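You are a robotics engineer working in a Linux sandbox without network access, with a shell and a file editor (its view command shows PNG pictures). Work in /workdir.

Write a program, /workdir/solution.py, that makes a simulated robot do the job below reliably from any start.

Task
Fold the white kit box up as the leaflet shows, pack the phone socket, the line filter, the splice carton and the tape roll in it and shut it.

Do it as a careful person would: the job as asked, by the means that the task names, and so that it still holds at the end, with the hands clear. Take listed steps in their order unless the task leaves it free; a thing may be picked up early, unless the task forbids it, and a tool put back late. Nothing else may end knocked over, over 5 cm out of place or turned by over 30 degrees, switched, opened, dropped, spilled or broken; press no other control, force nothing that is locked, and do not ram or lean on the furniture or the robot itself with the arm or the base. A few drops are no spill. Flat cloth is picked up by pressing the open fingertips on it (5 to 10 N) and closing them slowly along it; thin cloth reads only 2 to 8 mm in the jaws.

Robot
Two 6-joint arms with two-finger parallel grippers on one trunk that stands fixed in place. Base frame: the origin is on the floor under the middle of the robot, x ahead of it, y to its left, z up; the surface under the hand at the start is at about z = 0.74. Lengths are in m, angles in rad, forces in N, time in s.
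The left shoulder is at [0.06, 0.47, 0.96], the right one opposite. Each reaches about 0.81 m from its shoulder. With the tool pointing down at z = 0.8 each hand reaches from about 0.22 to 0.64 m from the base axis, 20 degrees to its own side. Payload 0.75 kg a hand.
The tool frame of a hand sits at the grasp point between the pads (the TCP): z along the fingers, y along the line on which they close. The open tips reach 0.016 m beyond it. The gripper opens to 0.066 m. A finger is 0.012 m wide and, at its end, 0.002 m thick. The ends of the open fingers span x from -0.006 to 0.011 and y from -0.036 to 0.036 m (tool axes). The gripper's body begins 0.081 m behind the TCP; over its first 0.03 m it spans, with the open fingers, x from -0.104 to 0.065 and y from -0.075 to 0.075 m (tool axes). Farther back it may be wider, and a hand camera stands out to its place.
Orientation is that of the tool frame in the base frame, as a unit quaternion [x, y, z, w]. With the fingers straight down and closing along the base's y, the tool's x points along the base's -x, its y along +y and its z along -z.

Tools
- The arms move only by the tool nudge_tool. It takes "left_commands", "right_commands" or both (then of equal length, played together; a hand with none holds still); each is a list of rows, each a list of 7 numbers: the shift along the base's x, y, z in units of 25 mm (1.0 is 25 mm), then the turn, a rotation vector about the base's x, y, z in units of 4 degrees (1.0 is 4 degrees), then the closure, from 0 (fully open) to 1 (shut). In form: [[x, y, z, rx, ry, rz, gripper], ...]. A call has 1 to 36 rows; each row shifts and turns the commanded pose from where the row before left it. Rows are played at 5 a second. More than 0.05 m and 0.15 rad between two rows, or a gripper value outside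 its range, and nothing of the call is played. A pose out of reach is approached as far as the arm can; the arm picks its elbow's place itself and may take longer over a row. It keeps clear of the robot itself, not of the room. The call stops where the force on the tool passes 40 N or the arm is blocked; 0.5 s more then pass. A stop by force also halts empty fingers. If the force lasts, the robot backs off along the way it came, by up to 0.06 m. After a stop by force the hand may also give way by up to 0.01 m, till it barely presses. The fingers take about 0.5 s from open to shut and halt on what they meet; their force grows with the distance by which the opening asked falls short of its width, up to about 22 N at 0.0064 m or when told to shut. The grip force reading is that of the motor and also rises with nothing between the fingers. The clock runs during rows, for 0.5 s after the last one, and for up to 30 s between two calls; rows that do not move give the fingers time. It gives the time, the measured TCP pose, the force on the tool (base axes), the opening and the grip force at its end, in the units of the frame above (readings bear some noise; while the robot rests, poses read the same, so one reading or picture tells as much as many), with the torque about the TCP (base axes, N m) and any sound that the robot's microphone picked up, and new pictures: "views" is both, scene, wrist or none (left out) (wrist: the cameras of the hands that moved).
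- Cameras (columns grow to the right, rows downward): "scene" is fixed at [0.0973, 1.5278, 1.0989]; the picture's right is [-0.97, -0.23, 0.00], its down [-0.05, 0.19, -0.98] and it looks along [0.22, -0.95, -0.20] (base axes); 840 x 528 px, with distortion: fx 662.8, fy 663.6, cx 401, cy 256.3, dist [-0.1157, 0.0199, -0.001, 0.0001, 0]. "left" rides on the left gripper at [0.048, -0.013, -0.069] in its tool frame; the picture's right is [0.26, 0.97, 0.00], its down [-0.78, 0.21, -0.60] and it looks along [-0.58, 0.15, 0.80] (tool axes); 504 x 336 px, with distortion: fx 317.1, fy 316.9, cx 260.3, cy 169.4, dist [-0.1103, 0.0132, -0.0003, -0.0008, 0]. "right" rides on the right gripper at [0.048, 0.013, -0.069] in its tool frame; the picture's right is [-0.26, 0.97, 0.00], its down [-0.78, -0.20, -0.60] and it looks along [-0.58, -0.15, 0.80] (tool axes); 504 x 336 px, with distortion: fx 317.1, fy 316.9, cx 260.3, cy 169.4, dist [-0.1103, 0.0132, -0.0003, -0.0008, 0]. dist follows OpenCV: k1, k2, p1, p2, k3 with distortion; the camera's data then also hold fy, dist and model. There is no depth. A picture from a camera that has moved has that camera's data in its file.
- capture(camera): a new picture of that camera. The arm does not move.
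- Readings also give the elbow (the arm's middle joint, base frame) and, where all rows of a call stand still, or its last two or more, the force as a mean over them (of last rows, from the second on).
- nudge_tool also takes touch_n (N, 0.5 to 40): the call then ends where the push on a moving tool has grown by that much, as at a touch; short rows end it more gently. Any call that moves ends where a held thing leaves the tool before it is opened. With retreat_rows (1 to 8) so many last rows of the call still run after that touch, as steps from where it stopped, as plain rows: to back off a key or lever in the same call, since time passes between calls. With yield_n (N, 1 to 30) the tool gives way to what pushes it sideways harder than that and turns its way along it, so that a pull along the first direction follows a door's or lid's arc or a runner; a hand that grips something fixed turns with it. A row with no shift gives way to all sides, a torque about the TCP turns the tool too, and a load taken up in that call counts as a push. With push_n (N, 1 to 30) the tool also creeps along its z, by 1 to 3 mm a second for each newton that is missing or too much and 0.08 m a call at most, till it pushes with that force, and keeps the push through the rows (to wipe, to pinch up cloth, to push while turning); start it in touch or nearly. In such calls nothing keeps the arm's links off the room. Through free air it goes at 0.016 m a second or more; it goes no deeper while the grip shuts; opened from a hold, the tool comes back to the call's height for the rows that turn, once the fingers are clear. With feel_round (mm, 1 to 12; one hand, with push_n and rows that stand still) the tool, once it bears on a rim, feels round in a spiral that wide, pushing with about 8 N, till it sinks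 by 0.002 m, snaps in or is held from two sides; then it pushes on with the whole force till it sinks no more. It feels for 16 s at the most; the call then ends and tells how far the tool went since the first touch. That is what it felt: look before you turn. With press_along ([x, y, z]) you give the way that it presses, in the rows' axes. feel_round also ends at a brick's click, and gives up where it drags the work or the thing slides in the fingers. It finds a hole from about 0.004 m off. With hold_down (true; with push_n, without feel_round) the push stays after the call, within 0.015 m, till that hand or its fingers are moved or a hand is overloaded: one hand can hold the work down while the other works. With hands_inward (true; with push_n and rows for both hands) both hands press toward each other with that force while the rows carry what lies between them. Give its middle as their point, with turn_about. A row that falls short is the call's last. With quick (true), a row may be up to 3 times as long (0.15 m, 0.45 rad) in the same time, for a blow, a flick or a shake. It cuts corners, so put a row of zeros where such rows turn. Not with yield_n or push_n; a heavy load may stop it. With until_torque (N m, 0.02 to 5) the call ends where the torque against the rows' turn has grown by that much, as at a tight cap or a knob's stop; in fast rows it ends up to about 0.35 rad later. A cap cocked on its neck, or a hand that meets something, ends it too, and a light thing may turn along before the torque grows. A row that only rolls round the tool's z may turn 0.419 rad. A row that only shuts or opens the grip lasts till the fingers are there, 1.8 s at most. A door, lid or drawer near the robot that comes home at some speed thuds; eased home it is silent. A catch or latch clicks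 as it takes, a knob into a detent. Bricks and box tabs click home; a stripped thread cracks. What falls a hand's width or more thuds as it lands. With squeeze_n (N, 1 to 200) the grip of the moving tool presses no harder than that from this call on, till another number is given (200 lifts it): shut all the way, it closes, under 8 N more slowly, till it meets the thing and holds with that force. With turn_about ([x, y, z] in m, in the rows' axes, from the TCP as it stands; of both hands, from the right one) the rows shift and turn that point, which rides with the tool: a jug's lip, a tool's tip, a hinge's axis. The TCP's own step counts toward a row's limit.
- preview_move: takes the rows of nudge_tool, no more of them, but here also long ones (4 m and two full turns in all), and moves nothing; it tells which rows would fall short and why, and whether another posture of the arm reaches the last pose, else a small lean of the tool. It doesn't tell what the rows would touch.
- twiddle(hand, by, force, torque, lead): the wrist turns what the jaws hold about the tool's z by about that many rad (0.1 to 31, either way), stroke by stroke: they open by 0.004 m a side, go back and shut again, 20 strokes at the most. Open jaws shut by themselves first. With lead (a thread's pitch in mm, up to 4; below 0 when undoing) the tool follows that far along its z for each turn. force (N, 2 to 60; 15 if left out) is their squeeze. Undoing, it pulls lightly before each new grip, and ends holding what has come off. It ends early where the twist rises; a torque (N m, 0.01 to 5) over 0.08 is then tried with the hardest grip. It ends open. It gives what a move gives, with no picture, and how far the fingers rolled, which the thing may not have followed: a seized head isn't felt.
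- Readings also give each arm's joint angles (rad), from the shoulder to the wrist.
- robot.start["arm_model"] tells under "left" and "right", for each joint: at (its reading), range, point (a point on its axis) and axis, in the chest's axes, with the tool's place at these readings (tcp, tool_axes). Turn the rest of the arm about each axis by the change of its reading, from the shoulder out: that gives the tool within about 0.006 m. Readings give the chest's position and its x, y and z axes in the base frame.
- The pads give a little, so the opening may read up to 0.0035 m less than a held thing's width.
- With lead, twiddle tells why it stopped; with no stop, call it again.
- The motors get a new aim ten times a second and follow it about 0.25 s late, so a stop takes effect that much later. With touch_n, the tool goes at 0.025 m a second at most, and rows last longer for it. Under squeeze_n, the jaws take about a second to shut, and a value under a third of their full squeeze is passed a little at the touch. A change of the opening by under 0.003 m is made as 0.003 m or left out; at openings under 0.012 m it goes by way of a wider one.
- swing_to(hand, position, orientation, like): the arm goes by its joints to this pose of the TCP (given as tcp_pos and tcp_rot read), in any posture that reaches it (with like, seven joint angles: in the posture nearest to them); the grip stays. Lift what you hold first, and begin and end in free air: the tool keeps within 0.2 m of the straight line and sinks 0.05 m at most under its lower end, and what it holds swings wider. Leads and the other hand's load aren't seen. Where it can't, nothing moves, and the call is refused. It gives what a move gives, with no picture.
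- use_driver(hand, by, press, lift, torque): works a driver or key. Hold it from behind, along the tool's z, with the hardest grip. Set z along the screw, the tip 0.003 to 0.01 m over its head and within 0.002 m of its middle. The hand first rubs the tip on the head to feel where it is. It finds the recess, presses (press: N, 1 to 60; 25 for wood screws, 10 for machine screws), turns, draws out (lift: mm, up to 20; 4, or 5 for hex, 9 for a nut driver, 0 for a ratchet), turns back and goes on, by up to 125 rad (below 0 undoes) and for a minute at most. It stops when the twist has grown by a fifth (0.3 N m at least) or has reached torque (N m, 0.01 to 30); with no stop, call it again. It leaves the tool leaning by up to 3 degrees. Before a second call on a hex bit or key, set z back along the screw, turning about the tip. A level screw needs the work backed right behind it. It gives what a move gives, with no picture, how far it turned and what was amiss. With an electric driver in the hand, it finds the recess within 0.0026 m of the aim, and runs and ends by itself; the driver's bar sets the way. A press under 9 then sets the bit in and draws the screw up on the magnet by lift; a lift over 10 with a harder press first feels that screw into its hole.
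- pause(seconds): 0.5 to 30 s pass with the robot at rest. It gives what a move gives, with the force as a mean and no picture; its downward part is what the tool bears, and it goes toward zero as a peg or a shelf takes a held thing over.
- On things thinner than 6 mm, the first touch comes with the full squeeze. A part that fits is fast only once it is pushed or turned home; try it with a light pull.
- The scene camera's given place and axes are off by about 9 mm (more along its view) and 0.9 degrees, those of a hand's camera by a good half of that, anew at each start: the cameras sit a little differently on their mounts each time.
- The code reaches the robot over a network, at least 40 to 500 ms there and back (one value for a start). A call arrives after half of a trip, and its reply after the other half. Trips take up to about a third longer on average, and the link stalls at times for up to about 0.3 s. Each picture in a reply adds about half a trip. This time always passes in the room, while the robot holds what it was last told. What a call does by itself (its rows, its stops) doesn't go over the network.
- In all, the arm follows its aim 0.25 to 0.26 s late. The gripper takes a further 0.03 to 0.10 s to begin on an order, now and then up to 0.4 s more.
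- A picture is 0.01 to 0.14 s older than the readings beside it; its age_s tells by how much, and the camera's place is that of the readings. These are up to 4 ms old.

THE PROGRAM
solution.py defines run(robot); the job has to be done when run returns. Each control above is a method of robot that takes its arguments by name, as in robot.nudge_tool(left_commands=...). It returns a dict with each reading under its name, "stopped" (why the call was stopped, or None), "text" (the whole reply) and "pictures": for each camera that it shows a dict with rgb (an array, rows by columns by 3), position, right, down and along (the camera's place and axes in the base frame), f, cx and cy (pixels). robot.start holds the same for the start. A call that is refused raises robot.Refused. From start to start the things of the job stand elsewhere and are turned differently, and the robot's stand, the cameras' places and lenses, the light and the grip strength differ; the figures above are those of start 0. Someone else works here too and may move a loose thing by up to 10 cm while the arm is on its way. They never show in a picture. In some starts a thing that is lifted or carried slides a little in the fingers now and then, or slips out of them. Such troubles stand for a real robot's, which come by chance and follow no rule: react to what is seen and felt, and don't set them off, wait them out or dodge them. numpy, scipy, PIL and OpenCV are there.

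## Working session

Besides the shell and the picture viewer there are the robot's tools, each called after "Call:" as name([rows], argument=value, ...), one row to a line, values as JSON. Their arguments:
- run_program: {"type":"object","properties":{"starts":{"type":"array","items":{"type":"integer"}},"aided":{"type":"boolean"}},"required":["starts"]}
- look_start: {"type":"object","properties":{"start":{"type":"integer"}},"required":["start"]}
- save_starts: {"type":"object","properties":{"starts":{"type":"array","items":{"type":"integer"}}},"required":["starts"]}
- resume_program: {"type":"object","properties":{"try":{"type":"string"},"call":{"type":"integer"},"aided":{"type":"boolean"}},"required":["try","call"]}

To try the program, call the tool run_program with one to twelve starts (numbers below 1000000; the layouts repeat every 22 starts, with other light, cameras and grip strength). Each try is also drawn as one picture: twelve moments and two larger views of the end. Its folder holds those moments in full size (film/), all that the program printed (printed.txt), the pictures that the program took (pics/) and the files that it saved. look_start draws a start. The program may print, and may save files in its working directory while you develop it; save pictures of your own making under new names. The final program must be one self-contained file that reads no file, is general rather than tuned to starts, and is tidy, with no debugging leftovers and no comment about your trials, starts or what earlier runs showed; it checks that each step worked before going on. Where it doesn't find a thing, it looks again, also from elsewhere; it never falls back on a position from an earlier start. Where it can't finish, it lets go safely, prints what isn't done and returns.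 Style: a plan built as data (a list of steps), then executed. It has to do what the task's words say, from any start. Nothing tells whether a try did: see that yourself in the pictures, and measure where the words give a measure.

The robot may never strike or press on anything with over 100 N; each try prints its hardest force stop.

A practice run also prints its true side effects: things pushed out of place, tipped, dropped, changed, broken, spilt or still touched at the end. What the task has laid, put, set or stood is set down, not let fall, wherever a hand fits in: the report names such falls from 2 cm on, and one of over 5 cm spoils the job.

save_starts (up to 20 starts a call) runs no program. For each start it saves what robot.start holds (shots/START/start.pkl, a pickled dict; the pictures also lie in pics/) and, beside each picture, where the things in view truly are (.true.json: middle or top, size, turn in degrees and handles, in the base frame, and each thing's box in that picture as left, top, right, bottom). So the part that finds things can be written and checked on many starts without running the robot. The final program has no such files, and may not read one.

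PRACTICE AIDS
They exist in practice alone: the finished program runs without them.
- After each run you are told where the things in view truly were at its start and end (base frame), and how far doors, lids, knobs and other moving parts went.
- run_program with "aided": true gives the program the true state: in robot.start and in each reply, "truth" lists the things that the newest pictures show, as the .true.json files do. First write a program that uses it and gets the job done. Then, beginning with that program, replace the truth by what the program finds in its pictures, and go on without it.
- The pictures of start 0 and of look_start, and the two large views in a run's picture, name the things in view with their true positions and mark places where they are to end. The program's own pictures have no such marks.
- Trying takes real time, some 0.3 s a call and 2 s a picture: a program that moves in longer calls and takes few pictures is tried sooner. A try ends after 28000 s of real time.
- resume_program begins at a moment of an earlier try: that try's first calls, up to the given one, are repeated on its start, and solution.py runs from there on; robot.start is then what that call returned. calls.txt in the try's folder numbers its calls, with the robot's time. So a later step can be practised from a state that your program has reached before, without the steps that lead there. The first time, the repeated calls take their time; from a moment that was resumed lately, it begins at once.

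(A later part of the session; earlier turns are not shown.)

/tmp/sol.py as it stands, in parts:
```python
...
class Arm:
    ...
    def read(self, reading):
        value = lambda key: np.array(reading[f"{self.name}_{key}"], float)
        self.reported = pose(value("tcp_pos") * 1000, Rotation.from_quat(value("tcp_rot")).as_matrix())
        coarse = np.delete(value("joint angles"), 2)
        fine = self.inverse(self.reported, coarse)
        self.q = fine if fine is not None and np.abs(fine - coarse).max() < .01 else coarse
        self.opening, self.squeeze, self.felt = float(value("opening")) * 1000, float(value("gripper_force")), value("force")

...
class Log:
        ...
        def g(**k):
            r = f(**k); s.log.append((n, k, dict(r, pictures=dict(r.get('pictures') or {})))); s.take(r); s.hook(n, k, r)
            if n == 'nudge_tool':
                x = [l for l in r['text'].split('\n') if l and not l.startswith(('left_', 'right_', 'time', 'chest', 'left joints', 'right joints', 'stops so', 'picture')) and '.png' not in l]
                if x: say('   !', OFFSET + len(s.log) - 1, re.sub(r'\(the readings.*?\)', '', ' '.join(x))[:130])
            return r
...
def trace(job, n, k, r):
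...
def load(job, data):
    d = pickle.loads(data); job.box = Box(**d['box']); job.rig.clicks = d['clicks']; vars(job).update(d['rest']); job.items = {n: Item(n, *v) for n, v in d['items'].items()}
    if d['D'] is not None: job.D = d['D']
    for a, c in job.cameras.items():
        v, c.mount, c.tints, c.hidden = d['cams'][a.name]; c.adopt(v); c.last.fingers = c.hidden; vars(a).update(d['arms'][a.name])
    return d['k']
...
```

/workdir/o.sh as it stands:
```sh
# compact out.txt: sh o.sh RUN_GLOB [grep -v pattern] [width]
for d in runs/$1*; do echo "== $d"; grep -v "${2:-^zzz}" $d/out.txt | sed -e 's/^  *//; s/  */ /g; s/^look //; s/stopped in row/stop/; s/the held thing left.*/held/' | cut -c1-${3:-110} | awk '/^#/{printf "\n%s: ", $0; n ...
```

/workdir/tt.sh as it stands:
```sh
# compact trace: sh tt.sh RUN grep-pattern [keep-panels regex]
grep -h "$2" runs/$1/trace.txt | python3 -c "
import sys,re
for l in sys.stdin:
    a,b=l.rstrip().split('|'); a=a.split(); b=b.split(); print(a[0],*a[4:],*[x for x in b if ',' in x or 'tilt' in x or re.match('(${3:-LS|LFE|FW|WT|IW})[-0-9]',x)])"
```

```bash
cd /workdir && f() { sh tt.sh $1 "$2" 'LS|RS|LFE|RFE|FW|WT|IW' | sed 's/ LS\([0-9]*\) RS\([0-9]*\)/ S\1,\2/; s/ LFE\([0-9]*\) RFE\([0-9]*\)/ E\1,\2/'; }; f 062_start127 '^c3\(3[1-9]\|4[0-9]\|5[0-8]\) '; echo; f 062_start112 '^c3\(5[6-9]\|6[0-9]\|7[0-8]\) '
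```

```text
c331 l[0,52,3]e[0,1,-1] w40.3/40 g4 F18 0.5,0.6,-0.1 S71,70 E69,69 FW9
c332 r[-9,-181,69]e[1,0,0] w65.9/66 g0 F7 0.5,0.6,-0.0 S71,70 E69,69 FW9 WT50 IW11
c333 r[-9,-110,36]e[1,-1,0] w65.9/66 g0 F6 0.7,0.6,-0.2 S71,70 E69,69 FW26 WT50 IW10
c334 r[-8,-92,65]e[2,-3,-2] w65.9/66 g0 F4 0.7,0.6,-0.2 S69,68 E82,81 FW70 WT50 IW10
c335 r[-6,-80,68]e[4,-4,-2] w65.9/66 g0 F11 0.7,0.6,-0.2 S70,69 E101,102 FW88 WT41 IW9
c336 r[-8,-83,60]e[2,-3,-1] w45.6/46 g0 F3 0.7,0.8,-0.0 S71,70 E104,104 FW91 WT38 IW8
c337 r[-6,-73,59]e[4,5,15] w35.0/35 g0 F16 0.7,0.8,-0.0 S81,81 E113,114 FW94 WT51 IW23
c338 r[-10,-89,66]e[0,-2,-1] w65.9/66 g0 F12 0.7,0.8,-0.0 S81,79 E86,86 FW74 WT49 IW11
c339 r[-6,-78,69]e[4,-2,0] w65.9/66 g0 F11 0.7,0.8,-0.0 S81,79 E98,100 FW91 WT43 IW10
c340 r[-8,-83,61]e[2,-2,0] w45.8/46 g0 F3 0.7,1.0,-0.0 S80,79 E100,101 FW91 WT43 IW10
c341 r[-5,-76,53]e[5,2,10] w36.5/35 g5 F14 1.3,1.0,-0.0 S84,84 E101,101 FW92 WT43 IW45
c342 r[-9,-88,66]e[1,-1,-1] w65.9/66 g0 F11 1.3,1.0,-0.0 S81,79 E87,86 FW75 WT48 IW20
c343 r[-6,-78,69]e[4,-2,0] w65.9/66 g0 F12 1.3,1.0,-0.0 S81,79 E98,100 FW90 WT42 IW19
c344 r[-7,-82,61]e[3,-2,0] w46.2/46 g1 F4 1.3,1.0,-0.0 S80,79 E100,102 FW92 WT42 IW19
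c345 r[-5,-76,53]e[5,2,10] w36.5/35 g4 F15 1.3,1.2,-0.0 S83,83 E100,100 FW91 WT38 IW51
c346 r[-9,-89,67]e[1,-1,0] w65.9/66 g0 F12 1.3,1.2,-0.0 S81,79 E86,86 FW74 WT47 IW23
c347 r[-6,-78,69]e[4,-2,0] w65.9/66 g0 F10 1.3,1.2,-0.0 S81,79 E98,101 FW91 WT42 IW22
c348 r[-8,-82,61]e[2,-1,0] w45.9/46 g0 F4 1.5,1.2,0.1 S79,79 E103,104 FW92 WT41 IW21
c349 r[-5,-76,54]e[5,3,10] w37.0/35 g5 F17 1.5,1.2,0.1 S83,83 E100,100 FW92 WT31 IW58
c350 r[-10,-87,67]e[0,0,0] w65.9/66 g0 F12 1.5,1.4,-0.0 S81,79 E87,86 FW76 WT45 IW26
c351 r[-6,-77,70]e[4,-1,0] w65.9/66 g0 F11 1.5,1.4,-0.0 S82,80 E99,102 FW92 WT41 IW25
c352 r[-8,-81,61]e[2,-1,0] w46.6/46 g1 F3 1.5,1.4,-0.0 S79,78 E106,106 FW93 WT41 IW25
c353 r[-4,-76,55]e[6,3,12] w36.8/35 g4 F19 1.5,1.4,-0.0 S82,82 E102,102 FW92 WT30 IW56
c354 r[-9,-86,67]e[1,1,0] w65.9/66 g0 F12 1.5,1.4,-0.0 S81,80 E87,87 FW77 WT45 IW26
c355 r[-6,-77,68]e[4,-1,-1] w65.9/66 g0 F11 1.5,1.4,-0.0 S82,80 E100,102 FW92 WT41 IW26
c356 r[-8,-82,60]e[2,-2,-1] w46.6/46 g1 F3 1.5,1.4,-0.0 S79,79 E104,104 FW92 WT41 IW25
c357 r[-5,-75,54]e[5,3,10] w36.8/35 g3 F18 1.7,1.4,-0.2 S83,83 E101,101 FW92 WT33 IW55
c358 r[-4,-77,52]e[6,7,27] w33.0/26 g14 F31 2.3,1.8,-0.0 S83,83 E100,100 FW92 WT26 IW68

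c356 l[1,51,3]e[1,0,-1] w40.0/40 g0 F16 -0.9,1.3,-0.1 S71,69 E68,70 FW9
c357 r[-11,-180,69]e[-1,2,0] w66.1/66 g0 F9 -0.8,1.3,-0.1 S71,69 E68,70 FW9 WT48 IW10
c358 r[-6,-109,35]e[4,0,-1] w66.1/66 g0 F7 -0.8,1.3,-0.1 S71,69 E68,70 FW23 WT48 IW10
c359 r[-7,-91,65]e[3,-3,-2] w66.1/66 g0 F3 -0.8,1.3,-0.1 S69,67 E81,80 FW68 WT48 IW10
c360 r[-4,-79,68]e[6,-4,-2] w66.1/66 g0 F12 -0.8,1.3,-0.1 S69,68 E99,100 FW87 WT40 IW9
c361 r[-8,-82,60]e[2,-2,-1] w46.1/46 g0 F4 -0.8,1.3,-0.1 S71,69 E102,103 FW90 WT38 IW8
c362 r[-5,-73,59]e[5,5,15] w34.5/35 g0 F16 -0.8,1.3,-0.1 S81,80 E112,117 FW94 WT54 IW21
c363 r[-9,-87,67]e[1,0,0] w66.1/66 g0 F12 -0.8,1.5,-0.1 S82,76 E87,85 FW74 WT46 IW10
c364 r[-4,-78,70]e[6,-2,0] w66.1/66 g0 F11 -0.8,1.5,-0.1 S82,76 E94,99 FW89 WT43 IW10
c365 r[-7,-81,60]e[3,-1,0] w46.1/46 g1 F3 -0.8,1.5,-0.1 S80,76 E99,102 FW91 WT41 IW9
c366 r[-5,-77,52]e[5,1,8] w34.8/35 g3 F14 -0.8,1.5,-0.1 S86,86 E100,102 FW91 WT67 IW22
c367 r[-10,-88,66]e[0,-1,-1] w65.8/66 g1 F12 -0.8,1.5,-0.1 S82,76 E86,85 FW73 WT48 IW10
c368 r[-6,-78,69]e[4,-3,0] w65.8/66 g1 F11 -0.8,1.5,-0.1 S82,76 E93,98 FW88 WT43 IW10
c369 r[-8,-82,61]e[2,-1,0] w46.1/46 g0 F3 -0.8,1.5,-0.1 S81,76 E96,101 FW90 WT42 IW9
c370 r[-5,-79,49]e[5,0,6] w34.5/35 g1 F14 -0.8,1.7,0.0 S88,88 E93,96 FW89 WT78 IW18
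c371 r[-5,-82,36]e[5,1,10] w24.4/26 g2 F15 -0.8,1.9,0.0 S90,90 E90,90 FW90 WT102 IW28
c372 r[-7,-85,12]e[3,2,5] w22.3/22 g1 F14 -0.2,2.1,0.0 S90,90 E90,90 FW90 WT101 IW60
c373 r[-6,-90,14]e[4,2,7] w12.2/12 g0 F10 -0.0,2.3,0.0 S89,89 E90,90 FW90 WT73 IW106
c374 r[-7,-91,11]e[3,2,4] w6.4/0 g7 F12 -0.0,2.3,0.0 S89,89 E90,90 FW90 WT87 IW94
c375 r[-11,-92,46]e[-1,1,3] w5.5/0 g34 F15 -1.0,1.1,-0.4 S89,89 E90,90 FW90 WT82 IW98
c376 r[-11,-92,46]e[-1,1,3] w5.5/0 g33 F24 -1.0,1.1,-0.4 S89,89 E90,90 FW90 WT86 IW94
c377 r[34,-92,10]e[-1,1,3] w11.6/12 g0 F16 -1.0,1.1,-0.4 S89,89 E90,90 FW90 WT89 IW91
c378 r[36,-92,10]e[1,1,3] w12.2/12 g0 F10 -1.0,1.1,-0.4 S89,89 E90,90 FW90 WT88 IW91
```

```bash
cd /workdir && sh o.sh 062_start127 zzz 70 | sed -n 9,18p | cut -c1-330; f() { sh tt.sh $1 "$2" 'LS|RS|LFE|RFE|FW' | sed 's/ LS\([0-9]*\) RS\([0-9]*\)/ S\1,\2/; s/ LFE\([0-9]*\) RFE\([0-9]*\)/ E\1,\2/'; }; f 062_start127 '^c\(2[789][0-9]\|30[0-9]\) ' | cut -c1-100
```

```text
# 6 room to fold c73 t230: 
# 7 right side up c73 t230: c83 1.00 d0.8 0.3,0.3,-0.0 RS4/4 | ! 91 stop 1 (left hand): held | c96 1.00 d0.7 0.6,0.4,-0.1 RS22/21 | c103 1.00 d0.8 0.3,0.3,-0.2 RS37/36 | c111 1.00 d0.7 0.4,0.3,-0.1 | c118 1.00 d0.7 0.7,-0.4,-0.1 RS59/58 | ! 123 stop 21 (left hand): held | c128 1.00 d1.0 -0.3,0.7,-0.1 RS78/78 RFE-1 RBE-1/-1 | 
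# 8 left side upright c128 t359: ! 133 stop 17 (left hand): held | c138 0.99 d0.7 0.9,0.2,0.0 LS80/80 LFE-5/-5 LBE-5/-5 | 
# 9 left wing up c138 t381: c147 0.95 d4.3 -0.3,0.6,0.0 LW-2/9 | c148+ 0.99 d0.7 0.0,0.4,-0.1 LW9/9 | c156 0.98 d0.9 1.1,0.2,0.1 LW32/32 | c165 0.99 d0.7 0.6,0.2,-0.1 LW57/57 | c173 0.99 d0.7 0.5,0.4,-0.0 LW88/87 | 
# 10 right wing up c173 t475: c183 0.98 d1.8 0.8,0.6,-0.2 RW13/14 | c184+ 0.99 d0.5 0.7,0.5,-0.2 RW15/14 | c193 0.99 d1.1 0.7,0.6,-0.2 RW39/39 | c201 0.98 d4.0 1.2,0.6,-0.0 RW78/77 | c202+ 0.99 d0.7 0.9,0.5,-0.1 RW77/77 | c212 0.99 d0.9 0.1,0.4,-0.1 RW95/94 | 
# 11 flap up c212 t588: c220 1.00 d1.0 0.2,0.3,-0.1 FL-0/0 | c221+ 0.99 d0.6 0.2,0.6,-0.1 FL-0/0 | c230 0.99 d1.2 1.4,1.0,0.0 FL1/0 | c231+ 0.98 d0.6 1.1,0.6,-0.1 FL0 | c241 0.98 d1.0 1.0,0.7,0.1 FL22/22 | c249 1.00 d1.1 0.7,0.5,-0.1 FL51/51 | c259 1.00 d0.8 0.2,-0.0,-0.0 FL71/70 | 
# 12 inner wall's edge raised c259 t726: c269 1.00 d0.8 0.3,0.8,-0.3 WT7/8 | 
# 13 box in both hands' reach c269 t751: c276 0.99 d0.5 -0.1,0.0,-0.1 | 
# 14 right front ear in c276 t771: c286 0.78 d1.2 -1.3,0.0,0.5 RFE69/69 | c287+ 0.98 d0.6 -0.5,0.6,0.0 RFE68/69 | 
# 15 left front ear in c287 t810: c298 0.70 d0.7 1.9,0.9,-0.3 LFE69/69 | c299+ 0.96 d0.5 0.8,0.7,0.0 LFE69/69 | 
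c270 l[-93,0,88]e[1,0,0] w59.9/60 g0 F9 0.3,0.8,-0.3 S79,77 LFE-5
c271 l[-94,2,19]e[0,2,1] w59.9/60 g0 F4 0.3,0.8,-0.3 S79,77 LFE-5
c272 l[-94,2,18]e[0,2,0] w1.0/0 g22 F4 -2.7,1.1,0.2 S90,77 LFE-5
c273 l[-95,-1,18]e[-1,-1,0] w1.0/0 g22 F7 -3.8,-1.1,0.3 S90,77 LFE-5
c274 l[-95,-1,18]e[-1,-1,0] w1.0/0 g22 F10 -3.8,-1.0,0.3 S90,77 LFE-5
c275 l[-93,-3,88]e[1,-3,0] w55.9/56 g0 F5 -3.8,-0.6,0.3 S80,77 LFE-5
c276 l[26,157,152]e[-1,2,-1] w65.0/66 g0 F9 -3.9,-0.8,0.2 S80,77
c277 l[57,51,104]e[2,-1,1] w40.5/40 g0 F8 -0.0,0.1,-0.1 S80,77
c278 l[55,51,8]e[0,0,0] w40.5/40 g0 F8 0.0,0.2,-0.0 S80,77
c279 l[55,51,3]e[0,0,-1] w40.5/40 g0 F16 0.0,0.2,-0.0 S80,76
c280 r[128,-117,92]e[2,1,2] w7.3/8 g0 F6 -0.0,0.3,-0.1 S80,76
c281 r[127,-117,31]e[0,1,1] w7.3/8 g0 F10 -0.0,0.3,-0.1 S80,76
c282 r[91,-64,32]e[0,0,2] w45.6/46 g0 F13 -0.0,0.3,-0.1 S80,72 RFE136
c283 r[87,-114,91]e[-1,0,1] w51.7/52 g0 F7 -0.0,0.3,-0.1 S80,72 RFE69
c284 r[-85,-532,258]e[-1,1,-1] w51.7/52 g0 F7 0.0,0.3,-0.1 S80,72 RFE69
c285 l[56,50,103]e[1,-1,0] w40.5/40 g0 F5 -1.3,1.1,0.1 S80,72 RFE69
c286 l[-79,-79,166]e[-1,-1,2] w65.9/66 g0 F16 -1.4,1.2,-0.0 S80,72 LFE-5 RFE69
c287 l[-35,-22,222]e[0,0,0] w65.9/66 g0 F15 -1.3,0.0,0.5 S80,72 LFE-5 RFE69
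c288 l[-54,50,104]e[0,-1,1] w39.1/40 g0 F8 -0.4,0.5,0.2 S80,72 LFE-5 RFE69
c289 l[-54,50,8]e[0,-1,1] w39.1/40 g0 F7 -0.4,0.5,0.2 S80,72 LFE-5 RFE69
c290 l[-54,50,7]e[0,-1,-1] w39.1/40 g0 F2 -0.4,0.5,0.2 S80,72 LFE-5 RFE69
c291 l[-54,51,2]e[0,0,-1] w39.2/40 g1 F18 -0.1,0.4,-0.0 S78,72 LFE-5 RFE69
c292 r[-129,-116,91]e[-2,2,1] w7.1/8 g0 F10 -0.2,0.6,0.0 S78,72 LFE-5
c293 r[-129,-118,29]e[-2,0,-1] w7.1/8 g0 F4 -0.2,0.6,0.0 S78,72 LFE-5
c294 r[-88,-65,30]e[2,-1,0] w46.3/46 g0 F12 0.4,0.6,-0.0 S76,72 E136,69
c295 r[-86,-114,90]e[0,0,0] w52.4/52 g0 F6 0.4,0.6,-0.0 S74,72 E69,69
c296 r[-82,-536,259]e[1,-2,0] w52.4/52 g0 F7 0.6,0.5,0.2 S74,72 E69,69
c297 l[-53,50,102]e[1,-1,-1] w39.1/40 g0 F6 -0.4,1.4,0.2 S74,72 E69,69
c298 l[-15,-122,208]e[0,-2,3] w64.0/66 g0 F10 -0.4,1.3,0.2 S74,72 E69,69
c299 l[5,31,235]e[1,-2,2] w64.0/66 g0 F10 1.9,0.9,-0.3 S74,72 E69,69
c300 l[1,50,104]e[1,-1,1] w39.1/40 g0 F9 0.8,0.8,0.0 S74,72 E69,69
c301 l[2,50,8]e[2,-1,1] w39.1/40 g0 F6 0.8,0.8,0.0 S74,72 E69,69
c302 l[2,51,7]e[2,0,0] w39.1/40 g0 F2 0.8,0.8,0.0 S74,72 E69,69
c303 l[-1,51,8]e[-1,0,0] w39.1/40 g0 F9 0.8,0.8,0.0 S74,72 E69,69
c304 l[0,52,3]e[0,1,-1] w39.1/40 g0 F17 0.8,0.8,0.0 S74,72 E69,69
c305 r[0,-200,80]e[0,0,0] w34.9/34 g0 F8 0.8,0.7,0.0 S74,72 E69,69
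c306 r[0,-200,14]e[0,0,0] w34.9/34 g0 F7 0.8,0.7,0.0 S74,72 E69,69
c307 r[1,-171,20]e[1,-2,-1] w35.1/34 g1 F6 0.8,0.7,0.0 S74,72 E69,69 FW6
c308 r[3,-99,80]e[3,-3,-2] w65.9/66 g0 F9 0.8,0.7,0.0 S71,70 E78,77 FW60
c309 r[-1,-191,68]e[-1,-1,0] w60.1/60 g0 F10 0.8,0.7,0.0 S71,70 E69,69 FW27
```

```bash
cd /workdir; sed -n 1,75p src/b_vision.py
```

```text
# ---------------------------------------------------------------- the box

# Box axes: origin in the middle of the floor's inner face, x to the right side, y to the lid.
CARD, CARD_TOP = 1.6, 741.6
Panel = namedtuple("Panel", "parent hinge outward outline")


def both_halves(half):
    half = np.array(half, float)
    return np.r_[half, half[::-1] * [-1, 1]]


def box_panels():
    panels = {
        "floor": Panel(None, None, None, both_halves([(91, -94.5), (91, 94.6)])),
        "front wall": Panel("floor", -94.5, -EY, both_halves([(91, -146.6), (91, -94.5)])),
        "wall top": Panel("front wall", -146.6, -EY, both_halves([(88.5, -151.4), (91, -146.6)])),
        "inner wall": Panel("wall top", -151.4, -EY, both_halves(
            [(32.7, -202.1), (35, -204.1), (66.5, -204.1), (68.2, -202.1), (85.5, -202.1), (88.5, -151.4)])),
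        "back wall": Panel("floor", 94.6, EY, both_halves([(91, 94.6), (91, 146.7)])),
        "lid": Panel("back wall", 146.7, EY, both_halves([(87.5, 146.7), (87.5, 328.7)])),
        "lid flap": Panel("lid", 328.7, EY, both_halves([(83.5, 328.7), (71.7, 373.4)])),
    }
    for side, s in (("right", 1), ("left", -1)):
        mirrored = lambda points: (np.array(points, float) * [s, 1])[::s]
        panels[f"{side} side"] = Panel("floor", 91 * s, EX * s, mirrored([(91, -92.1), (142.9, -92.1), (142.9, 92.1), (91, 92.1)]))
        panels[f"{side} front ear"] = Panel(f"{side} side", -92.1, -EY, mirrored(
            [(92.8, -92.1), (92.8, -152.5), (131.2, -152.5), (141.4, -132.6), (141.4, -92.1)]))
        panels[f"{side} back ear"] = Panel(f"{side} side", 92.1, EY, mirrored(
            [(92.8, 92.1), (141.5, 92.1), (141.5, 128.4), (131.5, 148.4), (92.8, 148.4)]))
        panels[f"{side} lid wing"] = Panel("lid", 87.5 * s, EX * s, mirrored(
            [(87.5, 150.6), (100.3, 154.4), (113.2, 166.8), (123.2, 182.2), (132.6, 200.5), (132.6, 306.2), (87.5, 324.2)]))
    return panels


PANELS = box_panels()
ROLLED = {"front wall": 90, "wall top": 87.5, "inner wall": 92, "left front ear": 90, "right front ear": 90}


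def rim_samples(outline, spacing=4):
    """Points along a panel's edges, with the direction that leads off the panel."""
    points, outward = [], []
    for a, b in zip(outline, np.roll(outline, -1, 0)):
        length = norm(b - a)
        if length > 7:
            along, n = (b - a) / length, max(1, int((length - 4) / spacing))
            points += [[*(a + along * (2 + (k + .5) * (length - 4) / n)), 0] for k in range(n)]
            outward += [[along[1], -along[0], 0]] * n
    return np.reshape(points, (-1, 3)), np.reshape(outward, (-1, 3))


def is_cut(name, points):
    """Which of a panel's rim points lie on a cut edge rather than on a crease."""
    creases = [panel for other, panel in PANELS.items() if panel.parent and name in (other, panel.parent)]
    return np.all([np.abs(points @ np.abs(panel.outward) - panel.hinge) > .1 for panel in creases], 0)


def family(name):
    """A panel and all that hang on it."""
    return [name] + [member for child, panel in PANELS.items() if panel.parent == name for member in family(child)]


def half_planes(outline):
    hull = cv2.convexHull(np.float32(outline))[:, 0].astype(float)
    normals = np.array([unit([dy, -dx]) for dx, dy in np.roll(hull, -1, 0) - hull])
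    return normals.T, (normals * hull).sum(1)


def face_samples(outline, spacing=3):
    """Points all over a convex outline."""
    (normals, limits), low, high = half_planes(outline), outline.min(0), outline.max(0)
    xs, ys = (np.linspace(a, b, int((b - a) / spacing) + 2) for a, b in zip(low, high))
    points = np.array([(x, y, 0) for x in xs for y in ys])
```

```bash
cd /workdir
for s in 115 119 120 121 122; do echo "$s $(grep -h click runs/062_start$s/out.txt | grep heard)"; grep -h "roll_inner_wall\|click_tabs" runs/062_start$s/trace.txt | python3 -c "
import sys,re
o=[]
for l in sys.stdin:
    a,b=l.split('|'); g=lambda k:(re.search(r'\b'+k+r'(-?\d+)',b) or [0,'?'])[1]
    m=re.search(r'r\[(.*?)\]e\[(.*?)\] w([\d.]+)',a)
    if not m: continue
    z=int(m[1].split(',')[2])
    if 'click_tabs' in a: o.append(f\"{a.split()[0]}:z{z}w{m[3]}:{g('WT')}/{g('IW')}\")
    elif float(m[3])<40: o.append(f\"[S{g('LS')},{g('RS')} {g('WT')}/{g('IW')}]\")
print(*o)"; done
```

```text
115    ! 401 heard: click, click
[S82,82 51/25] [S85,85 50/43] [S86,86 40/66] [S89,89 90/70] c398:z11w11.7:73/105 c399:z8w6.3:82/98 c400:z45w5.7:82/99 c401:z45w5.7:88/92 [S89,89 87/92]
119    ! 370 heard: click, click
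[S82,83 55/24] [S88,88 75/21] [S90,90 102/27] [S90,90 102/57] c368:z23w12.2:73/105 c369:z19w6.5:84/97 c370:z54w0.0:89/91 [S89,89 89/91]
120    ! 398 heard: click, click
[S80,80 52/21] [S86,86 62/30] [S87,87 46/67] [S90,90 98/61] c395:z12w12.6:76/98 c396:z2w7.4:73/106 c397:z41w6.6:88/92 c398:z29w5.4:90/91 [S89,89 89/91]
121    ! 332 heard: click, click
[S82,82 58/19] [S88,88 75/21] [S90,90 102/29] [S90,90 102/59] c328:z13w12.2:73/105 c329:z8w6.2:85/96 c330:z46w5.6:81/99 c331:z45w5.6:82/98 c332:z8w12.0:88/91 c333:z8w11.7:87/92 [S89,89 87/92]
122    ! 435 heard: click, click
[S82,81 50/27] [S84,84 47/42] [S82,82 38/45] [S84,84 42/48] [S82,82 35/49] [S83,83 34/56] [S84,85 27/73] [S83,83 35/53] [S84,85 42/55] [S88,88 78/66] [S89,89 92/72] c427:z11w12.5:73/104 c428:z4w6.1:80/100 c429:z44w5.5:76/105 c430:z44w5.5:76/104 c431:z7w12.2:73/106 c432:z5w12.2:74/102 c433:z4w6.1:78/103 c434:z49w5.5:78/102 c435:z47w5.5:88/92 [S89,89 87/92]
```

```bash
cd /workdir && f() { sh tt.sh $1 "$2" 'LW'; }; f 062_start116 '^c1\(5[89]\|6[0-7]\) '; echo; f 062_start118 '^c1\(7[3-9]\|8[0-2]\) '; grep -h "^# 9" -A8 runs/062_start116/out.txt | cut -c1-100; grep -h "^# 9" -A8 runs/062_start118/out.txt | cut -c1-100; ls runs/062_start116/film
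```

```text
c158 l[-105,255,70]e[0,0,0] w66.0/66 g0 F6 2.2,0.2,-0.2 LW9
c159 l[-112,233,175]e[0,0,1] w66.0/66 g0 F5 2.2,0.2,-0.2 LW9
c160 l[-22,243,186]e[0,1,1] w66.0/66 g0 F8 0.5,0.8,-0.0 LW9
c161 l[-102,254,77]e[0,-1,2] w66.0/66 g0 F6 0.7,0.8,-0.0 LW9
c162 l[-103,255,5]e[-1,0,0] w66.0/66 g0 F4 0.7,0.8,-0.0 LW9
c163 l[-101,255,5]e[1,0,0] w66.0/66 g0 F7 0.7,0.8,-0.0 LW9
c164 l[-103,256,0]e[-1,1,-1] w66.0/66 g0 F11 0.7,0.8,-0.0 LW9
c165 l[-102,256,0]e[-1,1,-1] w61.5/56 g7 F17 -0.4,0.7,0.1 LW9
c166 l[-89,256,19]e[0,1,-2] w50.4/44 g8 F25 -0.4,0.7,0.1 LW71
c167 l[-103,256,71]e[1,1,1] w66.0/66 g0 F7 -18.2,-4.0,-0.6 tilt62 LW33

c173 l[-90,197,175]e[-2,0,0] w65.8/66 g0 F6 14.6,-6.3,1.0
c174 l[-17,84,128]e[-1,0,1] w65.8/66 g0 F7 -0.2,0.5,0.0
c175 l[-101,256,77]e[2,1,2] w65.8/66 g0 F7 0.5,0.3,0.1
c176 l[-104,255,3]e[-1,0,0] w65.8/66 g0 F4 0.5,0.3,0.1
c177 l[-102,255,4]e[1,0,1] w65.8/66 g0 F8 0.5,0.3,0.1
c178 l[-103,255,-1]e[0,0,-1] w65.5/66 g0 F17 0.5,0.3,0.1
c179 l[-102,255,-1]e[0,0,-1] w61.6/56 g5 F18 0.1,-0.1,0.1
c180 l[-95,255,11]e[3,0,-2] w58.8/52 g8 F24 2.1,-0.6,-0.1 LW33
c181 l[-87,254,19]e[2,0,-2] w53.2/46 g3 F25 2.1,-0.6,-0.1 LW63
c182 l[-103,255,71]e[1,0,0] w65.8/66 g0 F7 -18.4,-3.8,-0.4 tilt60 LW25
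# 9 left wing up c152 t419
  look c159 1.00 d1.3 0.5,0.8,-0.0 LW9/9
  look c160+ 0.99 d0.6 0.7,0.8,-0.0 LW10/9
  look c168 0.12 d9.5 -66.7,130.2,-7.9 tilt66 LW79/33
  look c169+ 0.11 d16.0 -82.8,64.2,-14.7 tilt74 LW104/33
  look c170++ 0.05 d4.5 -34.6,150.2,-54.7 tilt65 LW71/33
  look c171++ 0.04 d2.8 93.7,100.9,2.3 tilt49 RS67/76 LS90/79 LW83/33
  look c172++ 0.02 d14.6 173.4,331.4,81.3 tilt56 RS85/76 LS71/79 LW93/33
   ! 173 the left forearm leant on something, up to 8 N
# 9 left wing up c174 t525
  look c183 0.00 d26.5 174.9,274.3,36.6 tilt21 LW101/25
  look c184+ 0.01 d18.4 152.7,-52.4,57.4 tilt63 LW86/24
   ! 185 the left forearm leant on something, up to 40 N stopped in row 11 (left hand): the force on
  TROUBLE c185 a move was stopped: stopped in row 11 (left hand):
   ! 187 the left forearm leant on something, up to 8 N
   ! 189 the left forearm leant on something, up to 5 N
  look c190 0.22 d4.0 -3.1,-70.2,-4.8 tilt58 LW63/13
  look c191+ 0.10 d3.9 41.1,-96.1,25.6 tilt64 LW63/13
00_0s.png
01_31s.png
02_56s.png
03_95s.png
04_121s.png
05_153s.png
06_194s.png
07_243s.png
08_307s.png
09_402s.png
10_503s.png
11_610s.png
```

```bash
cd /workdir && python3 - <<'E'
import pickle,cv2,numpy as np
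ims=[]
for r,cs in (('062_start116',(168,169,171)),('062_start118',(183,184,190))):
    L=pickle.load(open(f'runs/{r}/looks.pkl','rb')); d={e['call']:e for e in L}
    ims.append(np.hstack([d[c]['rgb'][...,::-1] for c in cs]))
cv2.imwrite('v/a.png',np.vstack(ims))
for r,cs in (('062_start116',(165,166,167)),('062_start118',(180,181,182))):
    L=pickle.load(open(f'runs/{r}/log.pkl','rb'))
    for c in cs:
        n,a,x=L[c]; print(c,x['left_force'],x['left_ft_torque'],x['left_tcp_rot'],x['left_tcp_pos'],[ (t['name'][-8:],np.round(np.array(t['centre'])*1000).tolist(),t.get('tilt'),t.get('yaw')) for t in x.get('truth',[]) if t['name']=='white kit box'])
E
```

```text
165 [2.8, -3.1, 16.4] [0.17, -0.36, 0.1] [0.694, 0.72, -0.01, 0.008] [0.2748, 0.4195, 0.7583] [(' kit box', [369.0, 161.0, 741.0], 0, -1.0)]
166 [-12.4, 1.4, 21.9] [0.14, -0.08, -0.01] [0.649, 0.658, -0.288, -0.249] [0.2992, 0.411, 0.7737] [(' kit box', [369.0, 161.0, 741.0], 0, -1.0)]
167 [6.1, -0.5, -3.9] [0.03, 0.11, -0.07] [0.697, 0.717, -0.016, 0.013] [0.2731, 0.416, 0.8292] [(' kit box', [354.0, 157.0, 866.0], 62, -8.0)]
180 [-12.7, 1.9, 19.8] [0.2, -0.53, 0.14] [0.718, 0.667, -0.138, -0.143] [0.2889, 0.4114, 0.7697] [(' kit box', [387.0, 158.0, 741.0], 0, 2.0)]
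181 [-14.4, 1.5, 19.9] [0.28, -0.19, 0.03] [0.675, 0.631, -0.271, -0.268] [0.3033, 0.4124, 0.7762] [(' kit box', [387.0, 158.0, 741.0], 0, 2.0)]
182 [6.1, -0.3, -4.2] [0.08, 0.13, -0.06] [0.734, 0.679, 0.004, -0.016] [0.2753, 0.411, 0.8285] [(' kit box', [369.0, 155.0, 868.0], 60, -4.0)]
```

View /workdir/v/a.png

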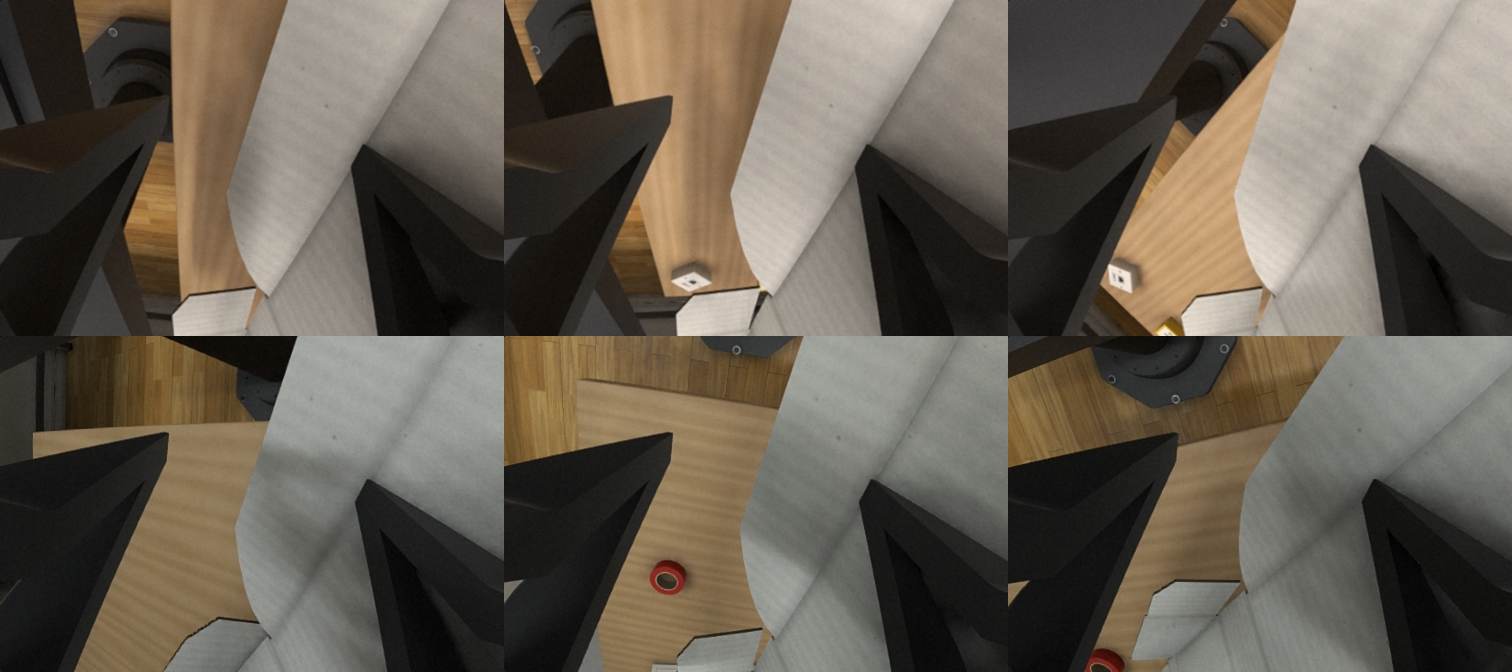

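```bash
cd /workdir && cat > an50.py <<'E'
import pickle,glob,re,sys,numpy as np
from scipy.spatial.transform import Rotation as Ro
out={}
for d in sorted(sum([glob.glob('runs/'+g+'*') for g in sys.argv[1:]],[])):
    try: L=pickle.load(open(d+'/log.pkl','rb'))
    except Exception: continue
    steps=[(int(re.search(r' c(\d+)',l)[1]),l.split(' c')[0][2:]) for l in open(d+'/out.txt') if l.startswith('#')]
    tr=open(d+'/trace.txt').read().split('\n')
    for i,l in enumerate(tr):
        m=re.match(r'c(\d+) t\d+ (lift|fold):',l)
        if not m: continue
        c=int(m[1]); 
        if c>=len(L): continue
        r=L[c][2]; R=Ro.from_quat(r['left_tcp_rot']).as_matrix(); tilt=np.degrees(np.arccos(-R[2,2]))
        if tilt<33: continue
        st=[s for k,s in steps if k<c][-1]; stuck='tilt' in tr[i+1] and float(tr[i+1].split('tilt')[1].split()[0])>20
        e=re.search(r'e\[(.*?)\]',l)[1]
        pitch=np.degrees(np.arcsin(abs(R[2,0])))
        out.setdefault((st,m[2]),[]).append(f"{r['left_force'][2]:.0f}"+(f"p{pitch:.0f}" if pitch>6 else '')+('!!'+d[-3:] if stuck else ''))
for k,v in out.items(): print(k,*v)
E
python3 an50.py 058 059 060 062
```

```text
('1 left side up', 'lift') 18 7 19 13 17p19 15p19 14p19 19 17
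('1 left side up', 'fold') 24 21p9 20
('8 right side up', 'lift') 15 11 12 13 12 2 13 15 13 15
('8 right side up', 'fold') 21 21 20 18 19
('9 left side upright', 'fold') 22 22 24
('10 left wing up', 'lift') 18 13 5 9 20p10 13
('10 left wing up', 'fold') 26 30 28 30 25
('11 right wing up', 'lift') 14p12 14p13 12p7 19p6 14p6 14p6 13p9 16p9 16p9
('11 right wing up', 'fold') 24p7 22 21p8
('12 flap up', 'lift') 16 13 18 14 20 16
('12 flap up', 'fold') 29 29 24
("13 inner wall's edge raised", 'lift') 9 11 12
('2 left side up', 'lift') 15 13 17p20 20p26 17p20 16p20 16p19 16p19 15p18 13 17 14 20 21 11p19 12p20 14p19 19 16 13 16 14 16 19 14 16 18 13 20 19 15 16 20 17 16 19 17 18 14 15 16 14 21 15
('2 left side up', 'fold') 26 22p20 23p18 24 25 18p18 25 22 21 23 25 22p11 23 23 21 24 21p10
('7 right side up', 'lift') 19 16 11 16p6 15 16 18 0 17 17 11 14 14 12 16 19 12 18 15 11 16 13 14 10 15 16 14 14 14 12 17 10 16 14 11 12 13 15 12 11 12 15 16 10 14 14
('7 right side up', 'fold') 24 20 18 2 23 23 23 1 24 20 1 22 27 21 0 3 24 26 1 1 24 0 23 3 22 2 2 24 18 1
('8 left side upright', 'fold') 4 2 24 24 3 26 22 28 23 3 25 22 3 2 23 3
('9 left wing up', 'lift') 22 10 21 12 13 9 12 16 21 7 24!!t29 16 18 12 16p8 18p8 14 22!!116 20!!118 19p12 8 15 9 19 13 12 11 19 9 10 17 15
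('9 left wing up', 'fold') 30 32 31 27 28 29 26 28 27 30 30 30 29 29 28 26 27 24 26 27 27 29 29 29 31 27 26
('10 right wing up', 'lift') 15p14 11p12 13p13 16p13 15p12 11p12 12p13 14p7 10p13 16p8 16p13 12p13 14p13 16p13 1p11 2p6 9p7 15p13 12p12 11p9 14p8 13p12 13p7 13p12 14p7 1p6 19p6 11p8 16p8 17p8 16p7
('10 right wing up', 'fold') 27p6 26 26p12 20p7 25p12 20p8 23p7 24p12 22p7 23p7 17p11 20p12 24p12 22p8 22p8 23p6 24p7 29 20p6 20p7 23p7 22p7 24p7
('11 flap up', 'lift') 22 15 20 10 23 13 17 14 20 11 18 10 4 12 21 17 19 14 18 14 20 14 12 9 15 18 16 14 12
('11 flap up', 'fold') 32 29 26 26 26 25 22 27 28 26 27 32 30 26
("12 inner wall's edge raised", 'lift') 12 6 11 9 11 10 10 15 7 10 9 8 10 9 11p6
```

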